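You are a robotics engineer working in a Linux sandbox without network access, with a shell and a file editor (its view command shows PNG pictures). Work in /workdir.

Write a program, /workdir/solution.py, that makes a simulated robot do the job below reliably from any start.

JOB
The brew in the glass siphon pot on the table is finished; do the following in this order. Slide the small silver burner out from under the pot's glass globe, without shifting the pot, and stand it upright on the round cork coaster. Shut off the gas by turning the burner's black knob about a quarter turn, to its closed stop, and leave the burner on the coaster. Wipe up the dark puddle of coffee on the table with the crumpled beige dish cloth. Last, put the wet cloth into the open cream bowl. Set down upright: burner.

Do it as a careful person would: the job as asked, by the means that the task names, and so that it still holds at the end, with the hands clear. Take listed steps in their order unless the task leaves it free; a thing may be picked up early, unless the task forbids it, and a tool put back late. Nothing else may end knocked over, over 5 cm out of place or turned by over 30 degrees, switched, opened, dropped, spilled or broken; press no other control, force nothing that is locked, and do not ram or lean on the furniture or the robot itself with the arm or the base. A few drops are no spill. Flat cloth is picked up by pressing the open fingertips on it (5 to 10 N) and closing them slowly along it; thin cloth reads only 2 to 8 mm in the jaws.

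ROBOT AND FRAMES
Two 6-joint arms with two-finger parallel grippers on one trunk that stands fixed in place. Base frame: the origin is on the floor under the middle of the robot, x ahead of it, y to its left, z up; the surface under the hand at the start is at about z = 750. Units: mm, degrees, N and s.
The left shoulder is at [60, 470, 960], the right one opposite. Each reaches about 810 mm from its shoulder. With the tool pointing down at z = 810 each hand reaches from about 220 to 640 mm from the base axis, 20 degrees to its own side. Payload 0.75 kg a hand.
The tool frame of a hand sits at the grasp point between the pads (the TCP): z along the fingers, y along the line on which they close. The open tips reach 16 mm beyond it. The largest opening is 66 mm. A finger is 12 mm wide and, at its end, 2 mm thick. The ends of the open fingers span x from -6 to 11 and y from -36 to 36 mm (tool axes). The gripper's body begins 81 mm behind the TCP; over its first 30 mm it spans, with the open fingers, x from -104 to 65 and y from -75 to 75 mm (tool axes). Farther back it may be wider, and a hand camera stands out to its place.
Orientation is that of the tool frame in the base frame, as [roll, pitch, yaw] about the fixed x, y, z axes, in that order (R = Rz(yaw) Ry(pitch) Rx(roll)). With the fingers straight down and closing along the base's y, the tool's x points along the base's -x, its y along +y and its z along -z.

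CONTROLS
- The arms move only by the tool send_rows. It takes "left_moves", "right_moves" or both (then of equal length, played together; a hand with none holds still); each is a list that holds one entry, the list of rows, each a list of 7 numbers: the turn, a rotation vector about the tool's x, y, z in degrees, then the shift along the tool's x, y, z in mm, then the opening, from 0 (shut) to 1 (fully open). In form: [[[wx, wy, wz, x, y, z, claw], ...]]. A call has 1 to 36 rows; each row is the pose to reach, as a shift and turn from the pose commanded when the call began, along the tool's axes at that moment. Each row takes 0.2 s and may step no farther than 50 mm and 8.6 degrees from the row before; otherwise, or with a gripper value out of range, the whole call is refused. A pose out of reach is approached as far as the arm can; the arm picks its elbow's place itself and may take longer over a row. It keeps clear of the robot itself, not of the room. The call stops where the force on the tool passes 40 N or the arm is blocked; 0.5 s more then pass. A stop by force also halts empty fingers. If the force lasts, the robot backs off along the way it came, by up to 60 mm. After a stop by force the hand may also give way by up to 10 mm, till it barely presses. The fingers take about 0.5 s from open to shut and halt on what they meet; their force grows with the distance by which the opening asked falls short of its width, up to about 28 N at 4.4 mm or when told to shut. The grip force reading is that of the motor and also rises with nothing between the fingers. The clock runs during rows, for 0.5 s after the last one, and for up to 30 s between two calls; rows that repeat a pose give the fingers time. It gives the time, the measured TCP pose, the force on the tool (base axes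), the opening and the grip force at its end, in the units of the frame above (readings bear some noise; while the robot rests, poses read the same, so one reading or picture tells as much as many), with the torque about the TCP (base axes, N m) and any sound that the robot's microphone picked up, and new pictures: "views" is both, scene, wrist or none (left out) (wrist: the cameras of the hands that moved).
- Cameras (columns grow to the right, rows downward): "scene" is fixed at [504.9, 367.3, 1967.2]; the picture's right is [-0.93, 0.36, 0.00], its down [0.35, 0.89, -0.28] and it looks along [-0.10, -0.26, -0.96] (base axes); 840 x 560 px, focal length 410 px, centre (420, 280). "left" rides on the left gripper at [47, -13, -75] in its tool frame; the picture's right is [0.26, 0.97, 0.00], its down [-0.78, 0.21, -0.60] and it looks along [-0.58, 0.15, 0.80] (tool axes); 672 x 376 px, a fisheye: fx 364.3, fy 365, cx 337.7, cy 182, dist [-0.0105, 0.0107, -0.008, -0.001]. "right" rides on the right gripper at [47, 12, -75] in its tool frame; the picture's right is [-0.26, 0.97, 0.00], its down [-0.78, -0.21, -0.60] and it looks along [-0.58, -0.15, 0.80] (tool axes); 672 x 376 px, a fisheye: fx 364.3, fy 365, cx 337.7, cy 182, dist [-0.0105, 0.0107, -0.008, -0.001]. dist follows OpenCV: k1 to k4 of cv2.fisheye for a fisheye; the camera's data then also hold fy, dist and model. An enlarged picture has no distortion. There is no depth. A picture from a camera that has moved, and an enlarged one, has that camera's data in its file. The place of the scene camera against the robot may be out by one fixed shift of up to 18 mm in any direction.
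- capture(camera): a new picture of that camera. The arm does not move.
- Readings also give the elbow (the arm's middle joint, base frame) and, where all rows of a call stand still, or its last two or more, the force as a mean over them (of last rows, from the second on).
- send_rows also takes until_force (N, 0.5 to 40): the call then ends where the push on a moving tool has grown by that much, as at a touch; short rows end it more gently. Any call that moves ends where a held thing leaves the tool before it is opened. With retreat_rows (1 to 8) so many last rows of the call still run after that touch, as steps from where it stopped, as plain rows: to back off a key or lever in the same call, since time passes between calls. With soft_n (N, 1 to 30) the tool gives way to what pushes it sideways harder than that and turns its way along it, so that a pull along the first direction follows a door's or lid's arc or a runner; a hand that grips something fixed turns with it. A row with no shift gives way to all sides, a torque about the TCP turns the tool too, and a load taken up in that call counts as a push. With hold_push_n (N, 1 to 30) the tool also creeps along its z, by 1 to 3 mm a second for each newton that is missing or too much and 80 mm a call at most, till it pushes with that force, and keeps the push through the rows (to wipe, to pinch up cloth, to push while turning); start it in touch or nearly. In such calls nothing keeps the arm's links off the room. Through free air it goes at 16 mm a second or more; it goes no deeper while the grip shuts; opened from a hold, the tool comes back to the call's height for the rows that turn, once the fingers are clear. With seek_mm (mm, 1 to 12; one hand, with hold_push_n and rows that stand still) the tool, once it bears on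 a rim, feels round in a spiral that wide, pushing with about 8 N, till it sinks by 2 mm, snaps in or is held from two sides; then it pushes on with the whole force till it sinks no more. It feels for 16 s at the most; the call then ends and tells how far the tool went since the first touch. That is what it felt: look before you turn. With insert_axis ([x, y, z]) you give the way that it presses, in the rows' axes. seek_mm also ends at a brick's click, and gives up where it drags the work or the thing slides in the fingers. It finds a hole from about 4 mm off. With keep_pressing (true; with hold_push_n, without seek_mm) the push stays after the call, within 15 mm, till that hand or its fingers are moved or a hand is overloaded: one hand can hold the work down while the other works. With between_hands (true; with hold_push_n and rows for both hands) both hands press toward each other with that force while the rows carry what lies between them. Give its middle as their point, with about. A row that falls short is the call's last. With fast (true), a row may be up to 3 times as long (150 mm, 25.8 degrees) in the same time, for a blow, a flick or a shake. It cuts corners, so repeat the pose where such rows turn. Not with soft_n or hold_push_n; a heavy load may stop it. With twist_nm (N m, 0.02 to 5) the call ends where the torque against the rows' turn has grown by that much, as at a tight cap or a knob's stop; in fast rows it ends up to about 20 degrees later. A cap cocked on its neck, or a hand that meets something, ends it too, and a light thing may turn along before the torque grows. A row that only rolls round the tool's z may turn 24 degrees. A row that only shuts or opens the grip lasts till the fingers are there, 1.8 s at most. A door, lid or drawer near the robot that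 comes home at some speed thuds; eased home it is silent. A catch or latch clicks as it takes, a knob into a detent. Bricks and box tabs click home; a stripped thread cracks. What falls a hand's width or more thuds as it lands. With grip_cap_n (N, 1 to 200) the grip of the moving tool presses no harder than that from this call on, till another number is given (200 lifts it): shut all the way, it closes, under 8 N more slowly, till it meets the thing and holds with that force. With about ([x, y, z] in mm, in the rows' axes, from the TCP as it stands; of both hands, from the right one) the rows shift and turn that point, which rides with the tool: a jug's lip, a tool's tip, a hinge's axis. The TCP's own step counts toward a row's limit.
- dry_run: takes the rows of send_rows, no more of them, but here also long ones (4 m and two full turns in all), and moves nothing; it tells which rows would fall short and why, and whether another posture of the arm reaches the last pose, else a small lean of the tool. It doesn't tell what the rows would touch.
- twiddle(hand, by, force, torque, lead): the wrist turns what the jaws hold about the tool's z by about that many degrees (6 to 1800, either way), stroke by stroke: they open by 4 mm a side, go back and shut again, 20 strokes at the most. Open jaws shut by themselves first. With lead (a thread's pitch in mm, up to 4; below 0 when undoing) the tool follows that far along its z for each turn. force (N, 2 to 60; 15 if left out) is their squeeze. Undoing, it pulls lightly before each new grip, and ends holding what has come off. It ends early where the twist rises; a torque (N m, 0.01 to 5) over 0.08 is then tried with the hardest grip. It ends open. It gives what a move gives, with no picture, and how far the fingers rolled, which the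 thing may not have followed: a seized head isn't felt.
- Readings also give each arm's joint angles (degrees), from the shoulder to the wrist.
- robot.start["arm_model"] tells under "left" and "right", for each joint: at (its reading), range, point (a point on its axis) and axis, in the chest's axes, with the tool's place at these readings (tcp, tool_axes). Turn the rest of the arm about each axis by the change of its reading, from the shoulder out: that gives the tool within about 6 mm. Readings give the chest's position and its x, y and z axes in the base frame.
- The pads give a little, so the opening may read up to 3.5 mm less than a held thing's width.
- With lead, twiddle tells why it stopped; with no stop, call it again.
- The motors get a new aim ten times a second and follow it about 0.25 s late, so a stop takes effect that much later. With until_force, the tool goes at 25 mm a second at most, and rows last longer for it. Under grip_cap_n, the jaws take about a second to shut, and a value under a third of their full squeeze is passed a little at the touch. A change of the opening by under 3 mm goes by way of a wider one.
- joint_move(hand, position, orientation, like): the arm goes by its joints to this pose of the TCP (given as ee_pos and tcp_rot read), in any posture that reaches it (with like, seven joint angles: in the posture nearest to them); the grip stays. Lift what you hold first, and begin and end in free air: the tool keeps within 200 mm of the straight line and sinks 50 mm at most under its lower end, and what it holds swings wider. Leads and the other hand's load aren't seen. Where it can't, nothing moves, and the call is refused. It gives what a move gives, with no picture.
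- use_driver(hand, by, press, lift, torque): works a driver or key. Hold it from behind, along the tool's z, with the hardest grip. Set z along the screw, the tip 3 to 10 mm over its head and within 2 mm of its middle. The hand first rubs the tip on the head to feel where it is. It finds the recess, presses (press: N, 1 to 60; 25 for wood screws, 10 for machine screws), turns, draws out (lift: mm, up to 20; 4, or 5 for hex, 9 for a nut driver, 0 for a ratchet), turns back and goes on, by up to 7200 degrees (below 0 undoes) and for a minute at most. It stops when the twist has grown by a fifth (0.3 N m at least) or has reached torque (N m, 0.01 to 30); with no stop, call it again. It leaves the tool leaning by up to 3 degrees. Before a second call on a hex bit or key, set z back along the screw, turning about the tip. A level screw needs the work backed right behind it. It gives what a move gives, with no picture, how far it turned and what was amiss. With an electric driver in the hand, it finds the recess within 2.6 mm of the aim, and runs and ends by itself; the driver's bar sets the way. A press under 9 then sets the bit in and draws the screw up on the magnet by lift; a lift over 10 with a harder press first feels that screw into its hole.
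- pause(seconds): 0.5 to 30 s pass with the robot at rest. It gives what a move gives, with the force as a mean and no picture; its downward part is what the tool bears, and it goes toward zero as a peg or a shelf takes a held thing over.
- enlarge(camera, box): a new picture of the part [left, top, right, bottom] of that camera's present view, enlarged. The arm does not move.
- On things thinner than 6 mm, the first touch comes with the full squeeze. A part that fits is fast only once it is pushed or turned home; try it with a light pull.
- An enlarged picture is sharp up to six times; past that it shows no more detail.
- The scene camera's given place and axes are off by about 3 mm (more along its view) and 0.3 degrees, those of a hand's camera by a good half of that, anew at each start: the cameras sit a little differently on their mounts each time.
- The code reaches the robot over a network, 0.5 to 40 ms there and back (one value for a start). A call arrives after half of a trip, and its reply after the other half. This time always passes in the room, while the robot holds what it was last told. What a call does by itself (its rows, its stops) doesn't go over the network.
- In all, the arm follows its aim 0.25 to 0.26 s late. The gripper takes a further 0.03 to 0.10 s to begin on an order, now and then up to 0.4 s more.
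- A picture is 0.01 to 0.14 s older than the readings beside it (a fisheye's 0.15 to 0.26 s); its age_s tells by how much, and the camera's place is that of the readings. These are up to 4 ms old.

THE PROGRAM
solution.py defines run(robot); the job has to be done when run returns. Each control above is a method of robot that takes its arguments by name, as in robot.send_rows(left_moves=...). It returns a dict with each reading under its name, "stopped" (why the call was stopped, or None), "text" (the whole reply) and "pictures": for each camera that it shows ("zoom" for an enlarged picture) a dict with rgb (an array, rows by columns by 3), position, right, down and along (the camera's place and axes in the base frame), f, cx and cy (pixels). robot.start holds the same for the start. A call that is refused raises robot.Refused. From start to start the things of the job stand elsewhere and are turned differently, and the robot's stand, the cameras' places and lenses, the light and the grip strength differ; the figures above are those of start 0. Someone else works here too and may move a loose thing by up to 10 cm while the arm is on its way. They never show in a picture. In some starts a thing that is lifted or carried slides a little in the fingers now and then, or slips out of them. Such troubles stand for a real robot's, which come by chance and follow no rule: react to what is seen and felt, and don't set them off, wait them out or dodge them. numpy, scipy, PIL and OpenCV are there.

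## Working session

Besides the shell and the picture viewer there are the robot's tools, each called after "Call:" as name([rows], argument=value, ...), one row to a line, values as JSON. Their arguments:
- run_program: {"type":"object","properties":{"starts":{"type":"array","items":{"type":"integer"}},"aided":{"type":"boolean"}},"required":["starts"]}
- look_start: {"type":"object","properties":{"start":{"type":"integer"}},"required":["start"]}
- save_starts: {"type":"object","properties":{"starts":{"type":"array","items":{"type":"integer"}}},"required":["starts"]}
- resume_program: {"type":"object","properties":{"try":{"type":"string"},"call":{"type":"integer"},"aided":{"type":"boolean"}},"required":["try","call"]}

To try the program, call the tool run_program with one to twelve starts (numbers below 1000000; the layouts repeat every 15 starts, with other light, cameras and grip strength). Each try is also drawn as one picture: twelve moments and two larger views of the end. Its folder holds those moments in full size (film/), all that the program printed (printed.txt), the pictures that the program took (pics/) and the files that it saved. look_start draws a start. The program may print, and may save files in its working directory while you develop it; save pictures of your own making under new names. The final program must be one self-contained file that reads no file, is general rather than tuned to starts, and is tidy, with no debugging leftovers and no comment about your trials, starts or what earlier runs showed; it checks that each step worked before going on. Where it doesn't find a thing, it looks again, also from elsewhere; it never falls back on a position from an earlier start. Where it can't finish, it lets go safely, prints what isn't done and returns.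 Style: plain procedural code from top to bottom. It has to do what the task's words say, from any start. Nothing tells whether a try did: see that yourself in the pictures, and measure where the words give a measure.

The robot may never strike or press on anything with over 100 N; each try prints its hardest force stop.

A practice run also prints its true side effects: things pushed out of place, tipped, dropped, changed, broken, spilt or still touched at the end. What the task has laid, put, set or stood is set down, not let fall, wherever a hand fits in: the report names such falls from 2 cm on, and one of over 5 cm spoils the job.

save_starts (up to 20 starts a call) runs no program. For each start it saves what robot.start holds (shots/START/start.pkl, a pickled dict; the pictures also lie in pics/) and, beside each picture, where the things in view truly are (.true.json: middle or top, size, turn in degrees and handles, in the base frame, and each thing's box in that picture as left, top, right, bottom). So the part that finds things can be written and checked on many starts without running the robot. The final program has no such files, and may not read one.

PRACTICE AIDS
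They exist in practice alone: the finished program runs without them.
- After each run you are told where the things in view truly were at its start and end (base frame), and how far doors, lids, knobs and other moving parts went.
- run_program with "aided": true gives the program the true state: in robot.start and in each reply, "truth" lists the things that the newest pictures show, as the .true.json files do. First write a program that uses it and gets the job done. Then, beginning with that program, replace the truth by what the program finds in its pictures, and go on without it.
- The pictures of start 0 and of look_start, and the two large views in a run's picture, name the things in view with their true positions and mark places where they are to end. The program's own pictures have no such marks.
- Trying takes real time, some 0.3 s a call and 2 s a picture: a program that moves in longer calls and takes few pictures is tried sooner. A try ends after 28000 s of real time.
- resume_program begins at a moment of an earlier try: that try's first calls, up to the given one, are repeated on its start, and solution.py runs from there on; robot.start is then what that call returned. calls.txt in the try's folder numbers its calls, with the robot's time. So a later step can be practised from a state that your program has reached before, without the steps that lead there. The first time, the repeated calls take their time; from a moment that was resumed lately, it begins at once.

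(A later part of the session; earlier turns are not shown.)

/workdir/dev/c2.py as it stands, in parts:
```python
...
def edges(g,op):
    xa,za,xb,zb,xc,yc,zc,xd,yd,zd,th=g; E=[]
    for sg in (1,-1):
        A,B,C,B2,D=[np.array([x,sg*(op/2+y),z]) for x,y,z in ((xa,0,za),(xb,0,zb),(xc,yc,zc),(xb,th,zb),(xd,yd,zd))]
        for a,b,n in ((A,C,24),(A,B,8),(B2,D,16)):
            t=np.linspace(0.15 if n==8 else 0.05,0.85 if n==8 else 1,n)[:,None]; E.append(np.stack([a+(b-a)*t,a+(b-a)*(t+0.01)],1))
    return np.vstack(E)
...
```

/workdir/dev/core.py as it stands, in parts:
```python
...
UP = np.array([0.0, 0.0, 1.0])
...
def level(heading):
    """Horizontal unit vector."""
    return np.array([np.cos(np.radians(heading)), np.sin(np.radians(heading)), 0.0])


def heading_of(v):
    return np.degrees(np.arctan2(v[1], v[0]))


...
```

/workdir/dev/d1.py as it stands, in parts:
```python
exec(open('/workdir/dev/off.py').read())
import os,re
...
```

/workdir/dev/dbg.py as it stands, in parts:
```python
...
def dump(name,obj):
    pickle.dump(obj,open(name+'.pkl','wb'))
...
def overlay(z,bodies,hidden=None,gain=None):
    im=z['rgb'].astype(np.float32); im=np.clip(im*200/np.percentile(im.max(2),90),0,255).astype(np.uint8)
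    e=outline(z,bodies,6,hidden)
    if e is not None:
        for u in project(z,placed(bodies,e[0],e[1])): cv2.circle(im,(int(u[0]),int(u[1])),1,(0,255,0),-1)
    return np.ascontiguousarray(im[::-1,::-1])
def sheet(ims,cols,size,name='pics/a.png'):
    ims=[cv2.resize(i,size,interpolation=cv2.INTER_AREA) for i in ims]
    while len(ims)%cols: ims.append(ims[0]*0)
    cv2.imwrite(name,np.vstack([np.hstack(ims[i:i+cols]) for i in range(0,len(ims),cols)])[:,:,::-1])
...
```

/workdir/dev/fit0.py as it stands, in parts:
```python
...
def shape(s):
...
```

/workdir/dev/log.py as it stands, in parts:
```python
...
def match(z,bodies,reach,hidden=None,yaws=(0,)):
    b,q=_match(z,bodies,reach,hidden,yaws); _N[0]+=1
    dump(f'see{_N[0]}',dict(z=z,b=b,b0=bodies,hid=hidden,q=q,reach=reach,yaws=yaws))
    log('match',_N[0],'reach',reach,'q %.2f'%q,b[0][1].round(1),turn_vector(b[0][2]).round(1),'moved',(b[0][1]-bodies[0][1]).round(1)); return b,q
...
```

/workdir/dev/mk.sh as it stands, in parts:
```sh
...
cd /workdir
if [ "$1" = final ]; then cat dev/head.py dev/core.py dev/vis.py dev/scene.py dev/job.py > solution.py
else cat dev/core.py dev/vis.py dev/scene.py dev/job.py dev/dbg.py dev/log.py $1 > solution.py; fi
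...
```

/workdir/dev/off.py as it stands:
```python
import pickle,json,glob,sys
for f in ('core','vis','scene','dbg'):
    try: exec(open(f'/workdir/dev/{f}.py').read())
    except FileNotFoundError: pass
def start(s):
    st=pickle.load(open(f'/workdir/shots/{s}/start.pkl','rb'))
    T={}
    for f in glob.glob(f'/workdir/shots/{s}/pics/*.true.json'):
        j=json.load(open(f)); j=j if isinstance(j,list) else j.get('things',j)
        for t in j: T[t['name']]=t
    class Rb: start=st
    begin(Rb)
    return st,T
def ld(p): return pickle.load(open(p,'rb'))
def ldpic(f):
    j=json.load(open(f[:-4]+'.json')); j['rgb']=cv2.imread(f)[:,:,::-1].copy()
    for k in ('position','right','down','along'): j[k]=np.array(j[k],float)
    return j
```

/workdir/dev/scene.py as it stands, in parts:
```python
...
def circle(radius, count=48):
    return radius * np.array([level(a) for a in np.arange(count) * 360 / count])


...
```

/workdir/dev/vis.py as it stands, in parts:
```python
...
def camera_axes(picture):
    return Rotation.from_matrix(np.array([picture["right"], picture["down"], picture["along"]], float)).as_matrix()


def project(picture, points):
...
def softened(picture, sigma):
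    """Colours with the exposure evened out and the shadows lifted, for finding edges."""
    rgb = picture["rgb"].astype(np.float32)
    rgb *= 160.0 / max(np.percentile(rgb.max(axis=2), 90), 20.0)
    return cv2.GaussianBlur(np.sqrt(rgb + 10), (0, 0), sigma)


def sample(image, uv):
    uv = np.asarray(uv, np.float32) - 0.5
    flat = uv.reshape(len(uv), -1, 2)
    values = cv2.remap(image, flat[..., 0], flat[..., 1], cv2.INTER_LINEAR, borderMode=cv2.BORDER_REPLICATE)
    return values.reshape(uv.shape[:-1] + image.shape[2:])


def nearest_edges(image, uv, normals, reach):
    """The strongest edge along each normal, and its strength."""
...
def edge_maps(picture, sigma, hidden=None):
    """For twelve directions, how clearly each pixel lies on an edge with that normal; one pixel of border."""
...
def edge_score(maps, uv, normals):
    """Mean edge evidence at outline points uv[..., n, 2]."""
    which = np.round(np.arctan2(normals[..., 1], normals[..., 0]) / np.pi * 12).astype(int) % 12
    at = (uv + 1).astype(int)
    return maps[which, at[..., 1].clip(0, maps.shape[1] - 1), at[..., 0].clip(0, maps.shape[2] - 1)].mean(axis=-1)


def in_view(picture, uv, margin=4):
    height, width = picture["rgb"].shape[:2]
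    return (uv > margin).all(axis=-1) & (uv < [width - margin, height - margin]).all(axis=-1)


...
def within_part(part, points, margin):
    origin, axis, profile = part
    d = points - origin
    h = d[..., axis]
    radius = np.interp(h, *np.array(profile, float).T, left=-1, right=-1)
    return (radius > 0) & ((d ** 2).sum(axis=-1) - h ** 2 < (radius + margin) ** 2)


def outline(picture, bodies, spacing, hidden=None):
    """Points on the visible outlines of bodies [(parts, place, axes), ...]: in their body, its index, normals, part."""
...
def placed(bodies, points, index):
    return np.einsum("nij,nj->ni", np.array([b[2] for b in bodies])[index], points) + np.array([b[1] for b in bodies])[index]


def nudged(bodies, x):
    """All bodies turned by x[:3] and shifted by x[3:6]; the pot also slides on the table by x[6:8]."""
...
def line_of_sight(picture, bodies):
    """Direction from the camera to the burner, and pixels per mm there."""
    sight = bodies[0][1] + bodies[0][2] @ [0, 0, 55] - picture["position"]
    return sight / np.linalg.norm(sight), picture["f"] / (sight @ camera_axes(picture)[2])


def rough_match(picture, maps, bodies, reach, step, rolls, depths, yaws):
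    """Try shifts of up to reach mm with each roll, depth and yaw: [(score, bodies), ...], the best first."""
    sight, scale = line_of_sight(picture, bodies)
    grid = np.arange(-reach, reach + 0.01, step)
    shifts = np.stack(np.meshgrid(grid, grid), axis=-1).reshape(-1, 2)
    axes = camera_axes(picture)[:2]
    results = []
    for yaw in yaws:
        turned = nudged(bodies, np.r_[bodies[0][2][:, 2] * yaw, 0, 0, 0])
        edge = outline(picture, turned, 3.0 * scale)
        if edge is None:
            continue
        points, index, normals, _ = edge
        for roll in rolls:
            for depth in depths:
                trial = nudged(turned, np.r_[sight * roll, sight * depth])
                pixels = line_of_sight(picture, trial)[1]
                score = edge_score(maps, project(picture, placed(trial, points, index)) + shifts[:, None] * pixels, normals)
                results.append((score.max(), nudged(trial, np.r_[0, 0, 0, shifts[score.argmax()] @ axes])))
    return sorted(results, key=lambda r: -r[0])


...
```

```bash
cd /workdir; cat > dev/d2.py <<'E'
exec(open('/workdir/dev/off.py').read())
ims=[];seen=set()
for f in sorted(glob.glob('runs/0[12]*/see*.pkl')):
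    d=ld(f)
    if d.get('reach',0)<20 or d['q']<0.4: continue
    z=d['z']; mv=d['b'][0][1]-d['b0'][0][1]; c=camera_axes(z)@mv
    k=(f.split('/')[1].split('_')[1],len(d['b']),round(z['along'][1]*2))
    if k in seen: continue
    seen.add(k)
    print(f[5:],'%.2f'%d['q'],'cam shift',c.round(0),'dist %.0f'%np.linalg.norm(d['b'][0][1]+55*UP-z['position']),z['rgb'].shape[:2],'f %.0f'%z['f'])
    im=overlay(z,d['b'],d['hid']); cv2.putText(im,f[5:-4],(10,40),0,1.1,(255,0,0),3); ims.append(im)
sheet(ims[:36],6,(330,260))
E
python3 dev/d2.py
```

```text
013_start0/see1.pkl 0.71 cam shift [ 26. -13.  18.] dist 225 (672, 672) f 596
013_start0/see6.pkl 0.71 cam shift [ 4.  1. -7.] dist 241 (672, 672) f 868
014_start1/see1.pkl 0.69 cam shift [ 22. -14.  -2.] dist 209 (672, 672) f 595
014_start1/see5.pkl 0.63 cam shift [ -1.   1. -10.] dist 240 (672, 672) f 896
014_start2/see1.pkl 0.62 cam shift [-14.  -0.   1.] dist 204 (672, 672) f 596
014_start2/see5.pkl 0.67 cam shift [ 6.  2. -5.] dist 244 (672, 672) f 913
014_start3/see1.pkl 0.67 cam shift [-31.  -0.  -4.] dist 203 (672, 672) f 604
014_start3/see12.pkl 0.77 cam shift [ 2. 12.  5.] dist 340 (672, 672) f 1198
019_start11/see1.pkl 0.71 cam shift [28.  2. -3.] dist 203 (672, 672) f 606
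019_start11/see11.pkl 0.57 cam shift [10. 12.  5.] dist 249 (672, 672) f 903
019_start11/see7.pkl 0.62 cam shift [ 35. -17.   4.] dist 230 (672, 672) f 666
019_start3/see6.pkl 0.69 cam shift [-12.  17.   6.] dist 220 (672, 672) f 671
020_start13/see1.pkl 0.63 cam shift [ 5. -4. -4.] dist 202 (672, 672) f 600
020_start13/see5.pkl 0.65 cam shift [-22.  -8.  -9.] dist 241 (672, 672) f 846
020_start5/see1.pkl 0.64 cam shift [ 6.  3. -7.] dist 199 (672, 672) f 611
020_start5/see5.pkl 0.74 cam shift [ 15. -10.  -6.] dist 219 (672, 672) f 677
020_start5/see9.pkl 0.60 cam shift [ 15. -11.   3.] dist 256 (672, 672) f 902
020_start8/see1.pkl 0.67 cam shift [3. 3. 5.] dist 208 (672, 672) f 602
020_start8/see10.pkl 0.73 cam shift [12. -8. -5.] dist 217 (672, 672) f 670
020_start8/see14.pkl 0.55 cam shift [-8.  0.  9.] dist 260 (672, 672) f 859
021_start12/see1.pkl 0.68 cam shift [ 13. -12.  -5.] dist 205 (672, 672) f 607
021_start12/see10.pkl 0.68 cam shift [25.  4. -2.] dist 242 (672, 672) f 845
021_start12/see5.pkl 0.73 cam shift [-17. -11.  -4.] dist 219 (672, 672) f 663
021_start26/see1.pkl 0.67 cam shift [30. -2.  6.] dist 216 (672, 672) f 615
021_start26/see13.pkl 0.62 cam shift [ 31. -10.  19.] dist 242 (672, 672) f 646
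021_start4/see1.pkl 0.67 cam shift [2. 3. 1.] dist 205 (672, 672) f 604
021_start4/see5.pkl 0.70 cam shift [15. -1.  5.] dist 222 (672, 672) f 644
022_start10/see1.pkl 0.41 cam shift [-15.  33.   2.] dist 198 (672, 672) f 598
022_start10/see11.pkl 0.66 cam shift [ -2.  -1. -17.] dist 233 (672, 672) f 900
022_start10/see7.pkl 0.73 cam shift [ 43. -16.  -8.] dist 207 (672, 672) f 589
022_start26/see10.pkl 0.61 cam shift [ 15.  13. -14.] dist 232 (672, 672) f 858
022_start4/see9.pkl 0.68 cam shift [26. 11. -5.] dist 245 (672, 672) f 918
022_start6/see1.pkl 0.70 cam shift [ 34. -20.   2.] dist 220 (672, 672) f 604
022_start6/see10.pkl 0.71 cam shift [-14. -20.   8.] dist 234 (672, 672) f 675
022_start6/see14.pkl 0.56 cam shift [ 41.  25. -23.] dist 221 (672, 672) f 848
022_start6/see6.pkl 0.68 cam shift [ 34. -22.   3.] dist 219 (672, 672) f 589
022_start7/see1.pkl 0.67 cam shift [31.  4.  2.] dist 208 (672, 672) f 598
022_start7/see12.pkl 0.67 cam shift [ -3.  -8. -15.] dist 236 (672, 672) f 895
022_start9/see1.pkl 0.64 cam shift [13. -4. 20.] dist 224 (672, 672) f 600
022_start9/see14.pkl 0.43 cam shift [ 49.  32. -23.] dist 221 (672, 672) f 853
022_start9/see5.pkl 0.69 cam shift [-12.   0.  16.] dist 231 (672, 672) f 653
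```

View /workdir/pics/a.png

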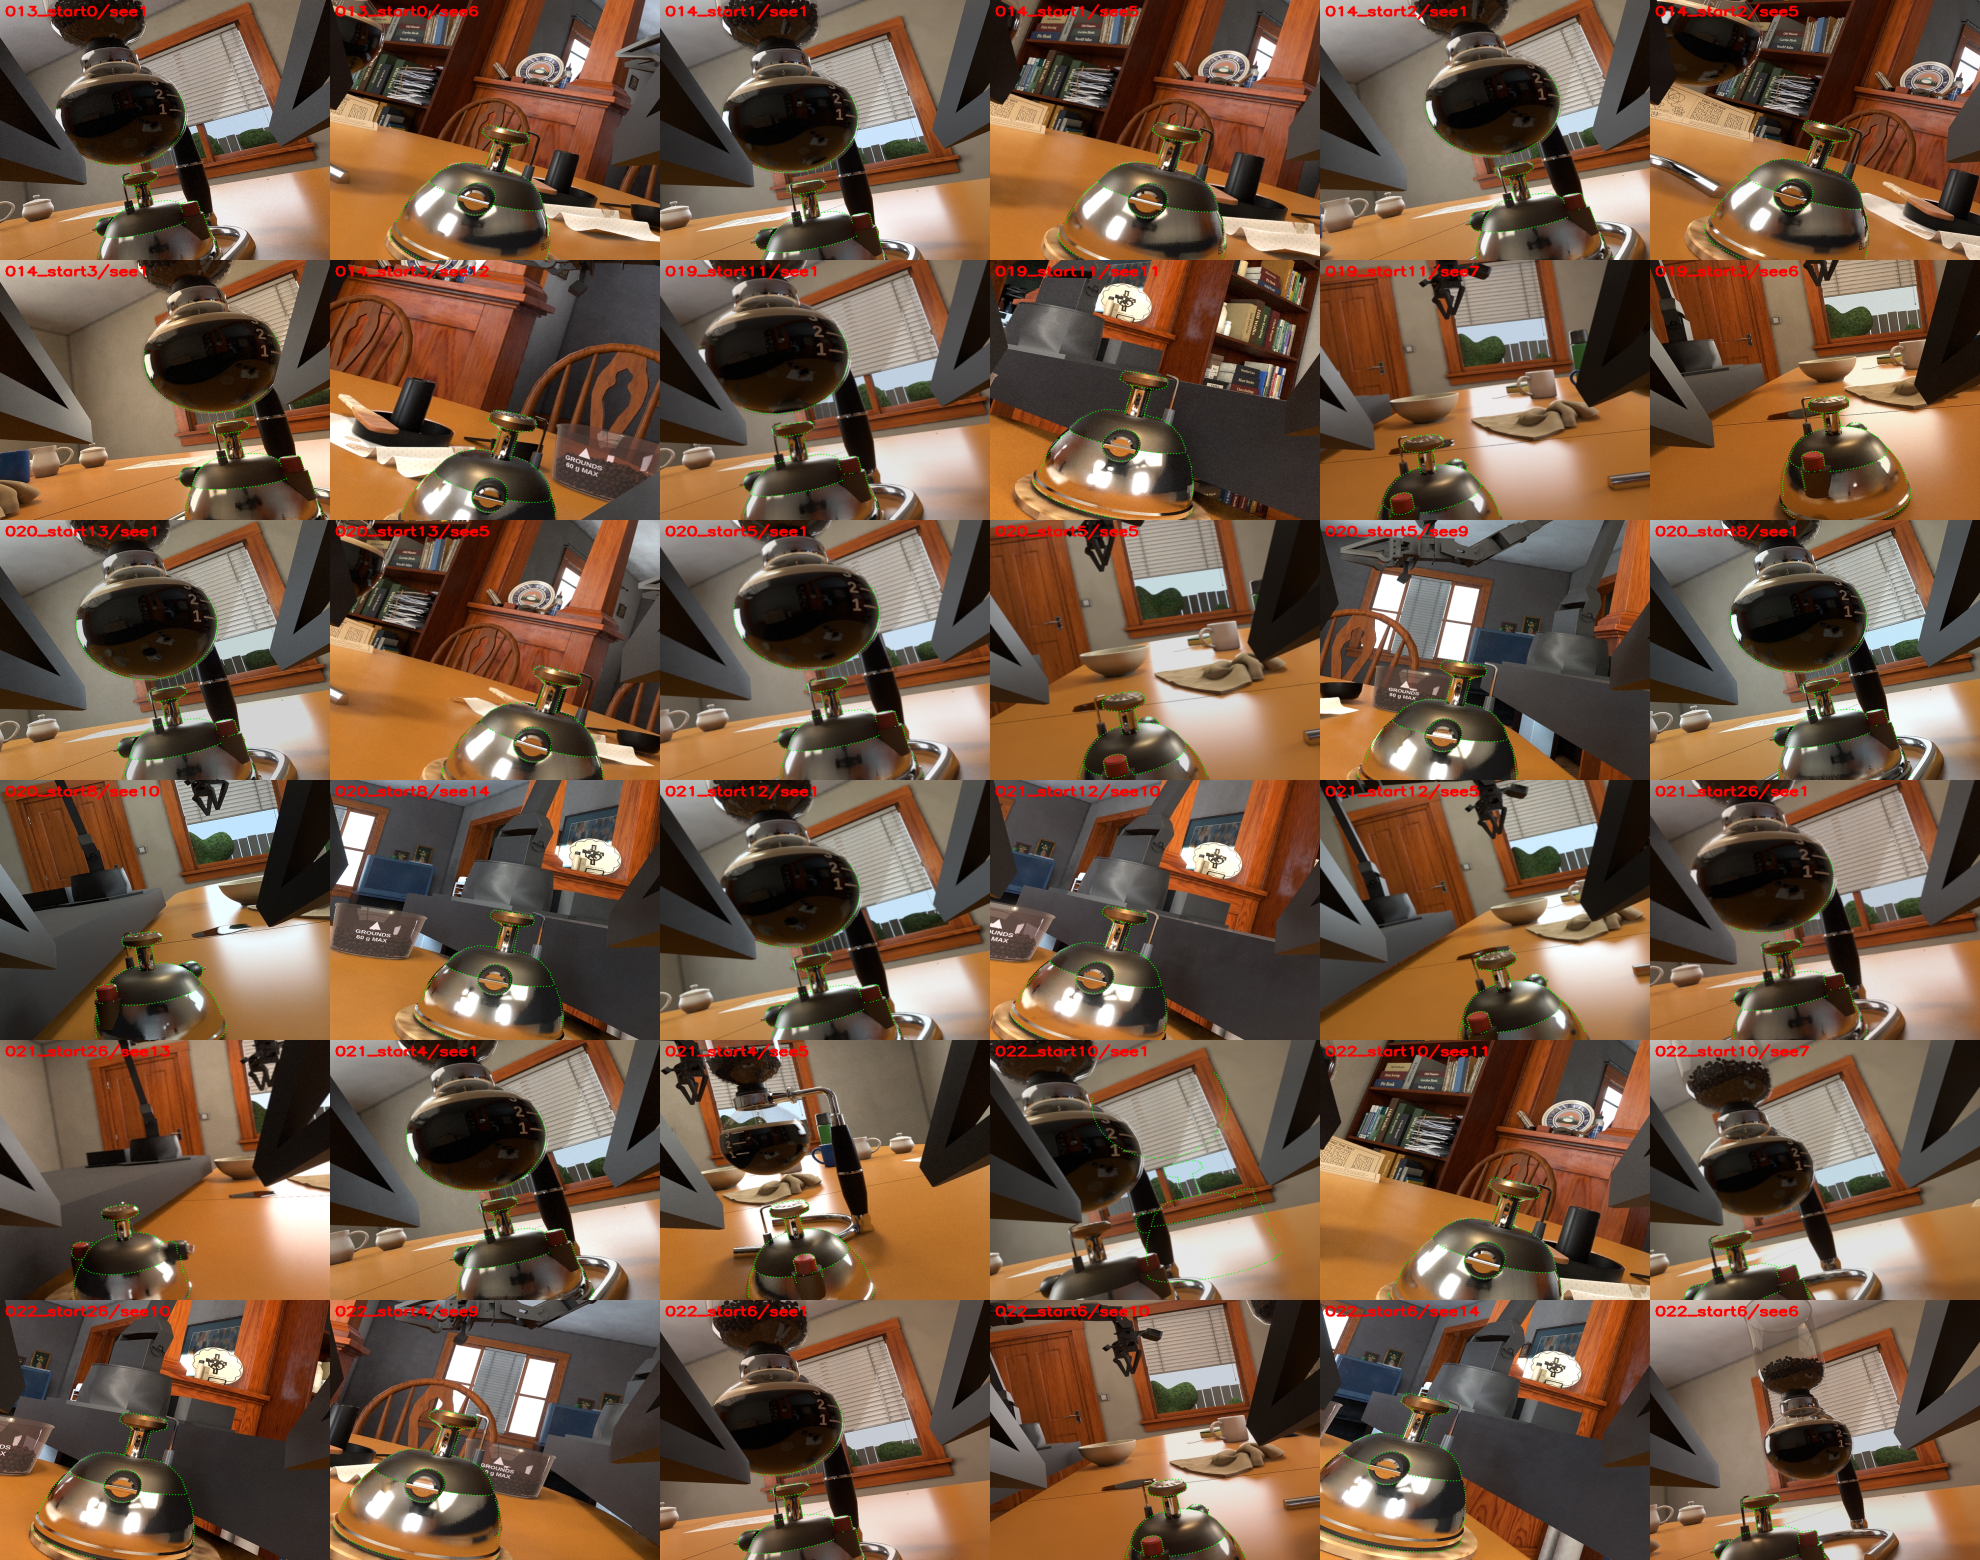

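```bash
cd /workdir; mkdir -p /tmp/neg; cat > dev/d3.py <<'E'
import os; os.environ['OMP_NUM_THREADS']='1'; os.environ['OPENBLAS_NUM_THREADS']='1'
exec(open('/workdir/dev/off.py').read())
cv2.setNumThreads(1)
part=int(sys.argv[1]); rng=np.random.default_rng(part)
fs=[f for f in sorted(glob.glob('runs/0[12]*/see*.pkl')) if '023_start10' not in f]
out=[]
for f in fs[part::2]:
    d=ld(f)
    if d['q']<0.5: continue
    z=d['z']; far=d['reach']>20
    if not far and rng.random()<0.5: continue
    ax=camera_axes(z)
    for k in range(2 if far else 1):
        a=rng.uniform(-10,190) ; r=rng.uniform(55,85) if far else rng.uniform(25,45)
        # the hand pictures are upside down: +down is up in the room
        s=r*(np.cos(np.radians(a))*ax[0]+np.sin(np.radians(a))*ax[1])
        b0=nudged(d['b'],np.r_[0,0,0,s])
        try: b,q=match(z,b0,25 if far else 12,d['hid'])
        except Exception as e: print(f,e); continue
        if np.linalg.norm(b[0][1]+55*b[0][2][:,2]-d['b'][0][1]-55*d['b'][0][2][:,2])>8: out.append((f,b,q))
pickle.dump(out,open(f'/tmp/neg/n{part}.pkl','wb')); print(len(out),np.sort([o[2] for o in out])[::-1][:20].round(2).tolist())
E
time (python3 dev/d3.py 0 & python3 dev/d3.py 1; wait)
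```

```text
134 [0.5, 0.5, 0.47, 0.47, 0.46, 0.45, 0.44, 0.44, 0.43, 0.42, 0.42, 0.41, 0.41, 0.41, 0.4, 0.4, 0.4, 0.4, 0.4, 0.4]
148 [0.54, 0.51, 0.47, 0.47, 0.46, 0.45, 0.45, 0.45, 0.45, 0.44, 0.44, 0.43, 0.43, 0.43, 0.43, 0.42, 0.41, 0.41, 0.41, 0.41]
real	2m23.712s
user	4m23.839s
sys	0m5.598s
```

```bash
cd /workdir; cat > dev/d6.py <<'E'
import os; os.environ['OMP_NUM_THREADS']='1'; os.environ['OPENBLAS_NUM_THREADS']='1'
exec(open('/workdir/dev/off.py').read())
cv2.setNumThreads(1)
part=int(sys.argv[1])
neg=ld('/tmp/neg/n0.pkl')+ld('/tmp/neg/n1.pkl')
fs=sorted(glob.glob('runs/0[12]*/see*.pkl'))
def surf(z,b,hid,k,name,pts):
    parts,p,R=b[k]
    world=pts@R.T+p
    sight=z['position']-world; sight/=np.linalg.norm(sight,axis=1)[:,None]
    rays=world[:,None]+sight[:,None]*np.r_[1.5:10:1.0,10:100:3.0][:,None]
    uv=project(z,world); keep=in_view(z,uv)
    for op,pp,RR in b:
        for o,s in op.items(): keep&=~within_part(s,(rays-pp)@RR,0.3).any(axis=1)
    keep&=sample(hid,uv[:,None])[:,0]==0
    return uv[keep]
ring=lambda h,r,n=48:circle(r,n)+[0,0,h]
S={'cap':(0,np.concatenate([ring(44,27.7),ring(47,24.8),ring(49.5,22.1)])),
   'head':(0,np.concatenate([ring(76.5,13.1)])),
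   'ign':(0,np.concatenate([ring(h,6,16)+[0,-33.3,0] for h in (43.5,46,48)])),
   'knob':(0,np.concatenate([circle(8,16)[:,[0,2,1]]+[0,y,39] for y in (36,38,40)])),
   'globe':(1,np.concatenate([ring(137.6+47.9*np.sin(a),47.9*np.cos(a)) for a in np.radians([-60,-45,-30,-15,0])]))}
def feats(z,b,hid,rgb,grad):
    r={}
    for n,(k,pts) in S.items():
        if k<len(b):
            uv=surf(z,b,hid,k,n,pts)
            if len(uv)>3: r[n]=np.c_[sample(rgb,uv[:,None])[:,0],sample(grad,uv[:,None])[:,0]]
    return r
out=[]
for f in fs[part::2]:
    d=ld(f); z=d['z']
    rgb=softened(z,1.5)**2-10
    sc=line_of_sight(z,d['b'])[1]; s=max(1,.3*sc); im=softened(z,s)
    grad=np.sqrt(sum((cv2.Sobel(im,-1,*o)*s/8)**2 for o in ((1,0),(0,1))).sum(2))
    bad='023_start10' in f or d['q']<0.42 
    out.append(feats(z,d['b'],d['hid'],rgb,grad))
    for g,b,q in neg:
        if g==f: out.append(feats(z,b,d['hid'],rgb,grad))
pickle.dump(out,open(f'/tmp/neg/c{part}.pkl','wb'))
E
time (python3 dev/d6.py 0 & python3 dev/d6.py 1; wait)
cat > dev/d7.py <<'E'
import pickle,numpy as np,warnings; warnings.simplefilter('ignore')
D=[]
for p in (0,1):
    for x,c in zip(pickle.load(open(f'/tmp/neg/f{p}.pkl','rb')),pickle.load(open(f'/tmp/neg/c{p}.pkl','rb'))):
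        if x[3] is not None: x[3].update(c=c); D.append(x)
y=np.array([x[1] for x in D])>0
TEL=["cap","knob","head","stem","igniter"]
tel=lambda r,t=TEL:np.isin(r['names'],t)
on=lambda r:(r['off']<np.maximum(1/r['scale'],.45))&(r['strength']>.25)
np.set_printoptions(precision=2,suppress=True,linewidth=200)
if __name__=='__main__':
  pc=[0,1,5,25,50,75,95,99,100]
  print('npts',np.percentile([tel(x[3]).sum() for x in D if x[1]],pc),np.percentile([tel(x[3]).sum() for x in D if not x[1] and x[2]>.4],pc))
  for n in ('cap','head','ign','knob','globe'):
    for nm,fn in (('r',lambda c:np.median(c[:,0])),('g/r',lambda c:np.median(c[:,1]/c[:,0].clip(1))),('b/r',lambda c:np.median(c[:,2]/c[:,0].clip(1))),('grad',lambda c:np.median(c[:,3]))):
        P=[fn(x[3]['c'][n]) for x in D if x[1] and n in x[3]['c']]; N=[fn(x[3]['c'][n]) for x in D if not x[1] and n in x[3]['c'] and x[2]>.35]
        print(n,nm,len(P),np.percentile(P,pc),'|',len(N),np.percentile(N,pc))
E
python3 dev/d7.py
```

```text
npts [155.  169.  185.5 208.  232.  242.  251.  260.  270. ] [ 45.    45.47  65.   119.5  149.   197.   240.95 242.53 243.  ]
cap r 351 [36.92 42.99 48.47 56.19 59.76 63.9  82.19 90.66 98.33] | 104 [ 10.51  11.41  28.19  61.05  80.97 103.18 139.69 157.73 162.43]
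cap g/r 351 [0.73 0.74 0.77 0.81 0.83 0.86 0.88 0.9  0.91] | 104 [0.34 0.41 0.45 0.58 0.79 0.9  1.01 1.15 1.27]
cap b/r 351 [0.47 0.51 0.55 0.62 0.66 0.7  0.73 0.74 0.78] | 104 [0.1  0.14 0.19 0.42 0.64 0.79 0.92 1.13 1.7 ]
cap grad 351 [0.12 0.15 0.16 0.19 0.21 0.24 0.32 0.36 0.42] | 104 [0.03 0.03 0.03 0.13 0.24 0.43 0.82 0.95 1.23]
head r 351 [ 35.83  40.39  44.69  56.16  67.45  76.99 124.27 155.67 166.51] | 97 [ 10.32  12.81  27.46  55.1   77.01 127.8  159.73 167.84 194.87]
head g/r 351 [0.44 0.47 0.5  0.57 0.66 0.73 0.78 0.8  0.82] | 97 [0.38 0.4  0.46 0.59 0.79 0.95 1.1  1.12 1.14]
head b/r 351 [0.08 0.1  0.16 0.26 0.4  0.49 0.56 0.6  0.62] | 97 [0.07 0.1  0.15 0.34 0.57 0.9  1.17 1.21 1.25]
head grad 351 [0.06 0.08 0.1  0.18 0.25 0.39 0.59 0.91 1.16] | 97 [0.01 0.01 0.01 0.12 0.2  0.34 0.88 1.43 1.6 ]
ign r 164 [ 25.53  26.44  44.56  47.83  50.04  61.44  68.07  83.79 113.51] | 42 [  9.48  10.02  12.68  78.08 100.18 121.09 181.76 207.24 211.88]
ign g/r 164 [0.19 0.22 0.24 0.27 0.29 0.32 0.49 0.87 0.87] | 42 [0.44 0.44 0.44 0.51 0.84 0.89 1.11 1.14 1.16]
ign b/r 164 [0.06 0.07 0.08 0.14 0.16 0.19 0.39 0.73 0.75] | 42 [0.12 0.12 0.14 0.19 0.67 0.77 1.01 1.19 1.2 ]
ign grad 164 [0.07 0.09 0.11 0.13 0.16 0.19 0.29 1.02 1.25] | 42 [0.02 0.02 0.03 0.05 0.14 0.38 0.65 0.84 0.84]
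knob r 210 [ 27.86  29.43  32.13  48.32  79.55  91.99 122.32 162.64 173.11] | 73 [ 10.5   11.01  12.8   46.34  84.83 112.28 170.37 215.98 254.07]
knob g/r 210 [0.26 0.28 0.79 0.87 0.91 0.94 1.   1.04 1.04] | 73 [0.36 0.41 0.49 0.64 0.8  0.86 0.99 1.03 1.03]
knob b/r 210 [0.08 0.11 0.62 0.76 0.85 0.88 0.98 1.03 1.06] | 73 [0.1  0.11 0.25 0.42 0.62 0.72 0.97 1.08 1.09]
knob grad 210 [0.15 0.16 0.19 0.38 0.59 0.88 1.23 1.48 1.71] | 73 [0.03 0.04 0.07 0.15 0.27 0.39 0.83 1.38 1.39]
globe r 96 [25.68 26.39 26.97 34.69 39.02 42.97 48.09 50.53 50.65] | 37 [ 11.14  11.48  12.37  27.76  36.35 114.88 124.23 128.03 128.73]
globe g/r 96 [0.63 0.63 0.64 0.72 0.76 0.79 0.85 0.87 0.88] | 37 [0.5  0.52 0.56 0.72 0.81 0.92 0.94 0.94 0.95]
globe b/r 96 [0.31 0.34 0.39 0.5  0.57 0.62 0.69 0.73 0.73] | 37 [0.23 0.25 0.33 0.5  0.69 0.83 0.86 0.87 0.88]
globe grad 96 [0.16 0.19 0.21 0.26 0.32 0.38 0.45 0.5  0.55] | 37 [0.06 0.06 0.07 0.11 0.18 0.24 0.32 0.35 0.36]
real	0m12.248s
user	0m23.309s
sys	0m0.874s
```

```bash
cd /workdir; cat > dev/d8.py <<'E'
exec(open('/workdir/dev/d7.py').read().split("if __name__")[0])
def rep(name,fn,show=0):
    v=np.array([fn(x[3]) for x in D]); v=np.nan_to_num(v)
    P,N=np.sort(v[y]),np.sort(v[~y])[::-1]
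    print(f'{name:28s} pos low',P[[0,1,2,4,8,len(P)//2]].round(2),'neg high',N[[0,1,2,4,8,len(N)//2]].round(2))
    if show:
        print('  P',[(D[i][0][5:-4],float(round(v[i],2))) for i in np.argsort(np.where(y,v,9))[:show]])
        print('  N',[(D[i][0][5:-4],float(round(v[i],2))) for i in np.argsort(-np.where(~y,v,-9))[:show]])
def sh(r,n,fn,dflt):
    if n not in r['c']: return dflt
    c=r['c'][n]; R=c[:,0].clip(1); return fn(R,c[:,1]/R,c[:,2]/R,c[:,3]).mean()
cap=lambda r:sh(r,'cap',lambda R,g,b,e:(R>22)&(R<135)&(g>.64)&(g<.98)&(b>.36)&(b<.88),0)
cap2=lambda r:sh(r,'cap',lambda R,g,b,e:(R>22)&(R<135)&(g>.64)&(g<.98)&(b>.36)&(b<.88)&(e<.6),0)
head=lambda r:sh(r,'head',lambda R,g,b,e:(R>20)&(g<.88)&(b<.72),1)
globe=lambda r:sh(r,'globe',lambda R,g,b,e:(R<80),1)
q=lambda r:on(r)[tel(r)].sum()/max(tel(r).sum(),170)
qo=lambda r:(on(r)&(r['prof',.25][:,10]>.1))[tel(r)].sum()/max(tel(r).sum(),170)
rep('q',q,5); rep('qo',qo,5); rep('cap',cap,4); rep('cap2',cap2,4); rep('head',head,4); rep('globe',globe)
rep('q*cap',lambda r:q(r)*min(1,cap(r)/.7),5)
rep('q*cap*head*globe',lambda r:q(r)*min(1,cap(r)/.7)*min(1,head(r)/.6)*min(1,globe(r)/.7),5)
rep('q*cap2*head*globe',lambda r:q(r)*min(1,cap2(r)/.6)*min(1,head(r)/.6)*min(1,globe(r)/.7),5)
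rep('qo*cap*head*globe',lambda r:qo(r)*min(1,cap(r)/.7)*min(1,head(r)/.6)*min(1,globe(r)/.7),5)
E
python3 dev/d8.py
```

```text
q                            pos low [0.42 0.44 0.47 0.49 0.51 0.65] neg high [0.51 0.48 0.47 0.46 0.44 0.29]
  P [('022_start9/see14', 0.42), ('014_start3/see2', 0.44), ('014_start1/see6', 0.47), ('020_start8/see7', 0.48), ('022_start4/see13', 0.49)]
  N [('014_start2/see8', 0.51), ('023_start10/see4', 0.48), ('023_start10/see6', 0.47), ('019_start3/see14', 0.47), ('023_start10/see3', 0.46)]
qo                           pos low [0.36 0.37 0.4  0.41 0.42 0.55] neg high [0.38 0.37 0.37 0.36 0.34 0.19]
  P [('014_start3/see2', 0.36), ('022_start9/see14', 0.37), ('022_start6/see3', 0.4), ('022_start4/see13', 0.41), ('014_start1/see6', 0.41)]
  N [('014_start2/see1', 0.38), ('023_start10/see6', 0.37), ('023_start10/see1', 0.37), ('020_start13/see1', 0.36), ('020_start11/see15', 0.36)]
cap                          pos low [0.55 0.55 0.56 0.57 0.6  0.85] neg high [1.   1.   1.   1.   0.98 0.23]
  P [('021_start26/see11', 0.55), ('021_start26/see10', 0.55), ('021_start26/see16', 0.56), ('021_start26/see15', 0.57)]
  N [('022_start26/see1', 1.0), ('022_start6/see9', 1.0), ('020_start11/see1', 1.0), ('021_start12/see13', 1.0)]
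cap2                         pos low [0.48 0.49 0.51 0.51 0.53 0.75] neg high [1.   1.   1.   0.94 0.87 0.09]
  P [('020_start8/see5', 0.48), ('021_start12/see4', 0.49), ('021_start26/see12', 0.51), ('021_start26/see16', 0.51)]
  N [('022_start26/see1', 1.0), ('022_start6/see9', 1.0), ('020_start11/see1', 1.0), ('020_start11/see16', 1.0)]
head                         pos low [0.59 0.62 0.64 0.64 0.67 0.88] neg high [1.   1.   1.   1.   1.   0.62]
  P [('014_start1/see2', 0.59), ('014_start1/see3', 0.62), ('021_start12/see2', 0.64), ('020_start8/see2', 0.64)]
  N [('013_start0/see1', 1.0), ('022_start10/see15', 1.0), ('022_start10/see2', 1.0), ('022_start26/see7', 1.0)]
globe                        pos low [0.66 0.67 0.67 0.68 0.69 1.  ] neg high [1. 1. 1. 1. 1. 1.]
q*cap                        pos low [0.42 0.44 0.46 0.47 0.49 0.65] neg high [0.51 0.43 0.4  0.36 0.34 0.09]
  P [('022_start9/see14', 0.42), ('014_start3/see2', 0.44), ('021_start26/see11', 0.46), ('021_start26/see10', 0.46), ('014_start1/see6', 0.47)]
  N [('014_start2/see8', 0.51), ('013_start0/see11', 0.43), ('014_start1/see1', 0.4), ('013_start0/see1', 0.36), ('020_start11/see6', 0.36)]
q*cap*head*globe             pos low [0.42 0.44 0.46 0.47 0.49 0.65] neg high [0.51 0.43 0.4  0.36 0.34 0.05]
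  P [('022_start9/see14', 0.42), ('014_start3/see2', 0.44), ('021_start26/see11', 0.46), ('021_start26/see10', 0.46), ('014_start1/see6', 0.47)]
  N [('014_start2/see8', 0.51), ('013_start0/see11', 0.43), ('014_start1/see1', 0.4), ('013_start0/see1', 0.36), ('020_start11/see6', 0.36)]
q*cap2*head*globe            pos low [0.42 0.44 0.47 0.49 0.5  0.65] neg high [0.48 0.43 0.41 0.39 0.33 0.02]
  P [('022_start9/see14', 0.42), ('014_start3/see2', 0.44), ('014_start1/see6', 0.47), ('020_start8/see7', 0.48), ('020_start8/see5', 0.49)]
  N [('014_start2/see8', 0.48), ('013_start0/see11', 0.43), ('020_start11/see6', 0.41), ('014_start1/see1', 0.4), ('020_start5/see5', 0.39)]
qo*cap*head*globe            pos low [0.36 0.37 0.38 0.39 0.41 0.55] neg high [0.35 0.34 0.32 0.29 0.26 0.04]
  P [('014_start3/see2', 0.36), ('022_start9/see14', 0.37), ('021_start26/see10', 0.38), ('021_start26/see11', 0.38), ('021_start26/see13', 0.39)]
  N [('013_start0/see11', 0.35), ('014_start2/see8', 0.34), ('014_start1/see1', 0.32), ('022_start9/see10', 0.3), ('020_start11/see6', 0.29)]
```

```bash
cd /workdir; cp dev/vis.py dev/vis_old.py; cp dev/job.py dev/job_old.py; python3 - <<'E'
s=open('dev/vis.py').read()
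a=s.index('def rough_match'); 
new='''def steel_shares(picture, burner, shifts):
    """How much of the near side of the burner's cap shows dull steel, with the picture shifted by each of these pixels."""
    if "steel" not in picture:
        r, g, b = np.moveaxis(softened(picture, 1.5) ** 2 - 10, -1, 0)
        picture["steel"] = np.float32((r > 22) & (r < 135) & (g > 0.64 * r) & (g < 0.98 * r) & (b > 0.36 * r) & (b < 0.88 * r))
    _, p, R = burner
    toward = heading_of((picture["position"] - p) @ R)
    points = [r * level(toward + a) + h * UP for a in range(-64, 65, 16) for h, r in ((44, 27.6), (47, 24.8), (49.5, 22))]
    return sample(picture["steel"], project(picture, points @ R.T + p) + shifts[:, None]).mean(axis=1)


def rough_match(picture, maps, bodies, reach, step, rolls, depths, yaws):
    """Try shifts of up to reach mm with each roll, depth and yaw: [(score, bodies), ...], the best first."""
    sight, scale = line_of_sight(picture, bodies)
    grid = np.arange(-reach, reach + 0.01, step)
    shifts = np.stack(np.meshgrid(grid, grid), axis=-1).reshape(-1, 2)
    shifts = shifts[steel_shares(picture, bodies[0], shifts * scale) > 0.25]
    axes = camera_axes(picture)[:2]
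    results = []
    for yaw in yaws if len(shifts) else []:
        turned = nudged(bodies, np.r_[bodies[0][2][:, 2] * yaw, 0, 0, 0])
        edge = outline(picture, turned, 3.0 * scale)
        if edge is None:
            continue
        points, index, normals, _ = edge
        for roll in rolls:
            for depth in depths:
                trial = nudged(turned, np.r_[sight * roll, sight * depth])
                pixels = line_of_sight(picture, trial)[1]
                score = edge_score(maps, project(picture, placed(trial, points, index)) + shifts[:, None] * pixels, normals)
                results.append((score.max(), nudged(trial, np.r_[0, 0, 0, shifts[score.argmax()] @ axes])))
    return sorted(results, key=lambda r: -r[0])


def fine_match(picture, image, bodies, upright, hidden):
    """The bodies with their outline pulled onto the edges."""
    scale = line_of_sight(picture, bodies)[1]
    for step, reach in enumerate((2.0, 1.5, 1.2, 1.0, 0.8)):
        edge = outline(picture, bodies, 1.2 * scale, hidden)
        if edge is None:
            break
        points, index, normals, _ = edge
        seen, strength = nearest_edges(image, project(picture, placed(bodies, points, index)), normals,
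                                       max(2, round(reach * scale)))
        weight = np.minimum(strength / 0.8, 1) * np.where(index == 0, 1.0, 0.6)

        def misses(x):
            moved = nudged(bodies, x)
            off = ((project(picture, placed(moved, points, index)) - seen) * normals).sum(axis=1) / scale
            off = np.sign(off) * reach / 4 * np.sqrt(np.log1p((off * 4 / reach) ** 2))
            return np.r_[off * weight, 0.1 * np.degrees(moved[0][2][:, 2] - upright), 0.02 * x[:6], 0.3 * x[6:]]

        size = 8 if len(bodies) > 1 and step >= 2 else 6
        bodies = nudged(bodies, least_squares(misses, np.zeros(size), max_nfev=12).x)
    return bodies


def match_quality(picture, image, maps, bodies, hidden):
    """The share of the burner's outline that lies on a like edge; less where its cap has not the colour of steel."""
    scale = line_of_sight(picture, bodies)[1]
    edge = outline(picture, bodies, 1.2 * scale, hidden)
    if edge is None:
        return 0.0
    points, index, normals, names = edge
    uv = project(picture, placed(bodies, points, index))
    seen, strength = nearest_edges(image, uv, normals, max(4, round(2.5 * scale)))
    on_edge = (np.linalg.norm(seen - uv, axis=1) < max(1.0, 0.45 * scale)) & (strength > 0.25)
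    on_edge &= edge_score(maps, uv[:, None], normals[:, None]) > 0.1
    telling = np.isin(names, ["cap", "knob", "head", "stem", "igniter"])
    return on_edge[telling].sum() / max(telling.sum(), 170) * min(steel_shares(picture, bodies[0], np.zeros((1, 2)))[0] / 0.6, 1)


def match(picture, bodies, reach, hidden, yaws):
    """Find the bodies within about reach mm of where they are expected. Gives them and the quality of the match."""
    upright, scale = bodies[0][2][:, 2], line_of_sight(picture, bodies)[1]
    maps = edge_maps(picture, max(1.5, 0.7 * scale), hidden)
    depths = np.arange(-min(reach // 10, 3), min(reach // 10, 3) + 1) * 9.0
    tiles = [0] if reach < 25 else [-reach * 2 / 3, 0, reach * 2 / 3]
    first = []
    for shift in [(u, v) @ camera_axes(picture)[:2] for u in tiles for v in tiles]:
        first += rough_match(picture, maps, nudged(bodies, np.r_[0, 0, 0, shift]), reach / len(tiles), 1.5,
                             (-6, -3, 0, 3, 6), depths, yaws)[:6 if len(tiles) == 1 else 3]
    second = [rough_match(picture, maps, b, 2.1, 0.7, (-1.5, 0, 1.5), (-4, 0, 4), (-4, 0, 4))[:1]
              for _, b in sorted(first, key=lambda r: -r[0])[:7]]
    image, sharp = softened(picture, 1.0), edge_maps(picture, max(1.0, 0.25 * scale), hidden)
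    fits = [fine_match(picture, image, b, upright, hidden) for _, b in sorted(sum(second, []), key=lambda r: -r[0])[:4]]
    return max([(b, match_quality(picture, image, sharp, b, hidden)) for b in fits], key=lambda f: f[1], default=(bodies, 0.0))
'''
open('dev/vis.py','w').write(s[:a]+new)
E
cat > dev/d9.py <<'E'
import os,time; os.environ['OMP_NUM_THREADS']='1'; os.environ['OPENBLAS_NUM_THREADS']='1'
exec(open('/workdir/dev/off.py').read())
cv2.setNumThreads(1)
part=int(sys.argv[1]); rng=np.random.default_rng(part+int(sys.argv[2]))
fs=[f for f in sorted(glob.glob('runs/0[12]*/see*.pkl')) if ld(f)['reach']>20 and '014_start3/see' not in f]
top=lambda b:b[0][1]+55*b[0][2][:,2]
for f in fs[part::2]:
    d=ld(f); z=d['z']; ax=camera_axes(z)
    good=d['q']>0.5
    if good:
        s=rng.uniform(-58,58)*ax[0]+rng.uniform(-40,40)*ax[1]+rng.uniform(-25,25)*ax[2]
        b0=nudged(d['b0'],np.r_[0,0,0,top(d['b'])-top(d['b0'])+s])
    else: b0=d['b0']; s=np.zeros(3)
    t=time.time(); b,q=match(z,b0,63,d['hid'],d['yaws']); t=time.time()-t
    e=np.linalg.norm(top(b)-top(d['b']))
    if not good or e>2 or q<.45: print(f[5:-4],'old %.2f new %.2f err %.1f t %.1f'%(d['q'],q,e,t),(ax@s).round(),(ax@(top(b)-top(b0))).round(),flush=True)
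    else: print('%.2f'%q,end=' ',flush=True)
E
time (python3 dev/d9.py 0 0 > /tmp/o0 & python3 dev/d9.py 1 0 >/tmp/o1; wait); cat /tmp/o0 /tmp/o1
```

```text
0.58 0.61 0.54 019_start11/see1 old 0.71 new 0.30 err 10.0 t 2.2 [ 50.  25. -25.] [-57. -23.  17.]
0.52 0.54 0.57 0.60 0.62 0.61 020_start11/see6 old 0.67 new 0.57 err 2.3 t 2.1 [ 22.  -9. -18.] [-22.  10.  16.]
0.54 0.65 0.56 0.50 0.56 0.64 0.59 0.51 0.64 0.55 022_start10/see1 old 0.41 new 0.59 err 77.1 t 2.1 [0. 0. 0.] [ 45. -15.  -9.]
0.58 0.59 0.49 0.55 0.58 0.67 0.58 0.60 0.50 022_start9/see11 old 0.30 new 0.69 err 24.5 t 2.1 [0. 0. 0.] [ 57.  25. -24.]
022_start9/see13 old 0.33 new 0.67 err 14.2 t 2.3 [0. 0. 0.] [ 51.  33. -20.]
0.62 023_start10/see1 old 0.44 new 0.54 err 76.9 t 1.7 [0. 0. 0.] [ 45. -15.  -8.]
0.64 014_start1/see5 old 0.63 new 0.39 err 16.1 t 2.0 [ 52. -15.  -4.] [-51.  10.  19.]
014_start2/see5 old 0.67 new 0.56 err 6.1 t 2.5 [38. -7.  2.] [-38.   6.   3.]
0.46 0.57 0.59 0.55 0.61 0.59 0.59 0.55 0.49 0.53 0.63 020_start8/see6 old 0.58 new 0.58 err 11.5 t 2.4 [ 11. -19.  17.] [-11.  17.  -6.]
021_start11/see10 old 0.61 new 0.47 err 7.1 t 3.1 [ 1.  1. 13.] [-1. -2. -6.]
0.53 0.62 021_start26/see13 old 0.62 new 0.26 err 5.7 t 2.2 [-36. -33.  18.] [ 37.  30. -13.]
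0.46 0.61 022_start10/see11 old 0.66 new 0.54 err 2.0 t 2.0 [ 26.  27. -11.] [-26. -28.  13.]
022_start10/see6 old 0.26 new 0.58 err 42.4 t 2.2 [0. 0. 0.] [ 45. -16.  -8.]
0.51 0.65 0.64 0.61 022_start6/see14 old 0.56 new 0.61 err 7.2 t 1.8 [38. 31.  8.] [-37. -32.  -1.]
022_start7/see1 old 0.67 new 0.35 err 4.6 t 1.9 [-30.  21. -14.] [ 29. -21.  10.]
0.59 022_start9/see10 old 0.35 new 0.65 err 2.0 t 2.1 [0. 0. 0.] [ 51.  33. -21.]
022_start9/see12 old 0.30 new 0.69 err 11.0 t 2.0 [0. 0. 0.] [ 57.  25. -24.]
022_start9/see14 old 0.43 new 0.67 err 4.8 t 2.1 [0. 0. 0.] [ 51.  33. -20.]
022_start9/see9 old 0.33 new 0.65 err 14.2 t 1.9 [0. 0. 0.] [ 51.  33. -21.]
0.59 
real	1m22.860s
user	2m41.441s
sys	0m2.645s
```

```bash
cd /workdir; sed -i 's/b,q=match(z,b0,63,d\[.hid.\],d\[.yaws.\]); t=/b,q=match(z,b0,63,d["hid"],d["yaws"]); b,q=max([(b,q),match(z,b,20,d["hid"],d["yaws"])],key=lambda f:f[1]); t=/' dev/d9.py; grep -n "match(" dev/d9.py; time (python3 dev/d9.py 0 0 > /tmp/o0 & python3 dev/d9.py 1 0 >/tmp/o1; wait); cat /tmp/o0 /tmp/o1
```

```text
14:    t=time.time(); b,q=match(z,b0,63,d["hid"],d["yaws"]); b,q=max([(b,q),match(z,b,20,d["hid"],d["yaws"])],key=lambda f:f[1]); t=time.time()-t
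0.59 0.61 0.54 019_start11/see1 old 0.71 new 0.56 err 2.1 t 3.1 [ 50.  25. -25.] [-51. -25.  23.]
0.54 0.54 0.57 0.60 0.63 0.62 020_start11/see6 old 0.67 new 0.57 err 2.3 t 4.0 [ 22.  -9. -18.] [-22.  10.  16.]
0.54 0.65 0.56 020_start8/see14 old 0.55 new 0.54 err 5.9 t 4.5 [ 11. -13.  -5.] [-10.  14.  -0.]
0.56 0.64 0.59 0.51 0.64 0.55 022_start10/see1 old 0.41 new 0.59 err 77.1 t 4.1 [0. 0. 0.] [ 45. -15.  -9.]
0.58 0.59 022_start26/see10 old 0.61 new 0.49 err 7.0 t 5.6 [-46.  10.  21.] [ 46. -12. -14.]
0.55 0.58 0.67 0.59 0.60 0.52 022_start9/see11 old 0.30 new 0.69 err 24.5 t 3.7 [0. 0. 0.] [ 57.  25. -24.]
022_start9/see13 old 0.33 new 0.67 err 14.2 t 4.3 [0. 0. 0.] [ 51.  33. -20.]
0.62 023_start10/see1 old 0.44 new 0.55 err 77.0 t 3.8 [0. 0. 0.] [ 45. -15.  -8.]
0.64 0.54 0.62 0.46 0.57 0.63 0.55 0.61 0.59 0.60 020_start13/see1 old 0.63 new 0.55 err 2.1 t 4.4 [  2. -31.   6.] [-2. 32. -8.]
0.49 0.53 0.63 020_start8/see6 old 0.58 new 0.58 err 11.5 t 4.2 [ 11. -19.  17.] [-11.  17.  -6.]
021_start11/see10 old 0.61 new 0.49 err 7.1 t 4.8 [ 1.  1. 13.] [-1. -2. -6.]
0.55 0.62 021_start26/see13 old 0.62 new 0.43 err 0.0 t 3.6 [-36. -33.  18.] [ 36.  33. -18.]
0.48 0.62 0.60 022_start10/see6 old 0.26 new 0.60 err 42.4 t 4.1 [0. 0. 0.] [ 45. -16.  -8.]
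0.51 0.65 0.65 0.61 022_start6/see14 old 0.56 new 0.63 err 7.2 t 3.5 [38. 31.  8.] [-37. -32.  -1.]
022_start7/see1 old 0.67 new 0.54 err 5.4 t 4.0 [-30.  21. -14.] [ 30. -23.  19.]
0.60 022_start9/see10 old 0.35 new 0.66 err 2.0 t 4.2 [0. 0. 0.] [ 51.  33. -21.]
022_start9/see12 old 0.30 new 0.69 err 11.0 t 3.8 [0. 0. 0.] [ 57.  25. -24.]
022_start9/see14 old 0.43 new 0.67 err 4.8 t 4.2 [0. 0. 0.] [ 51.  33. -20.]
022_start9/see9 old 0.33 new 0.66 err 14.2 t 3.9 [0. 0. 0.] [ 51.  33. -21.]
0.59 
real	2m22.174s
user	4m34.418s
sys	0m4.998s
```

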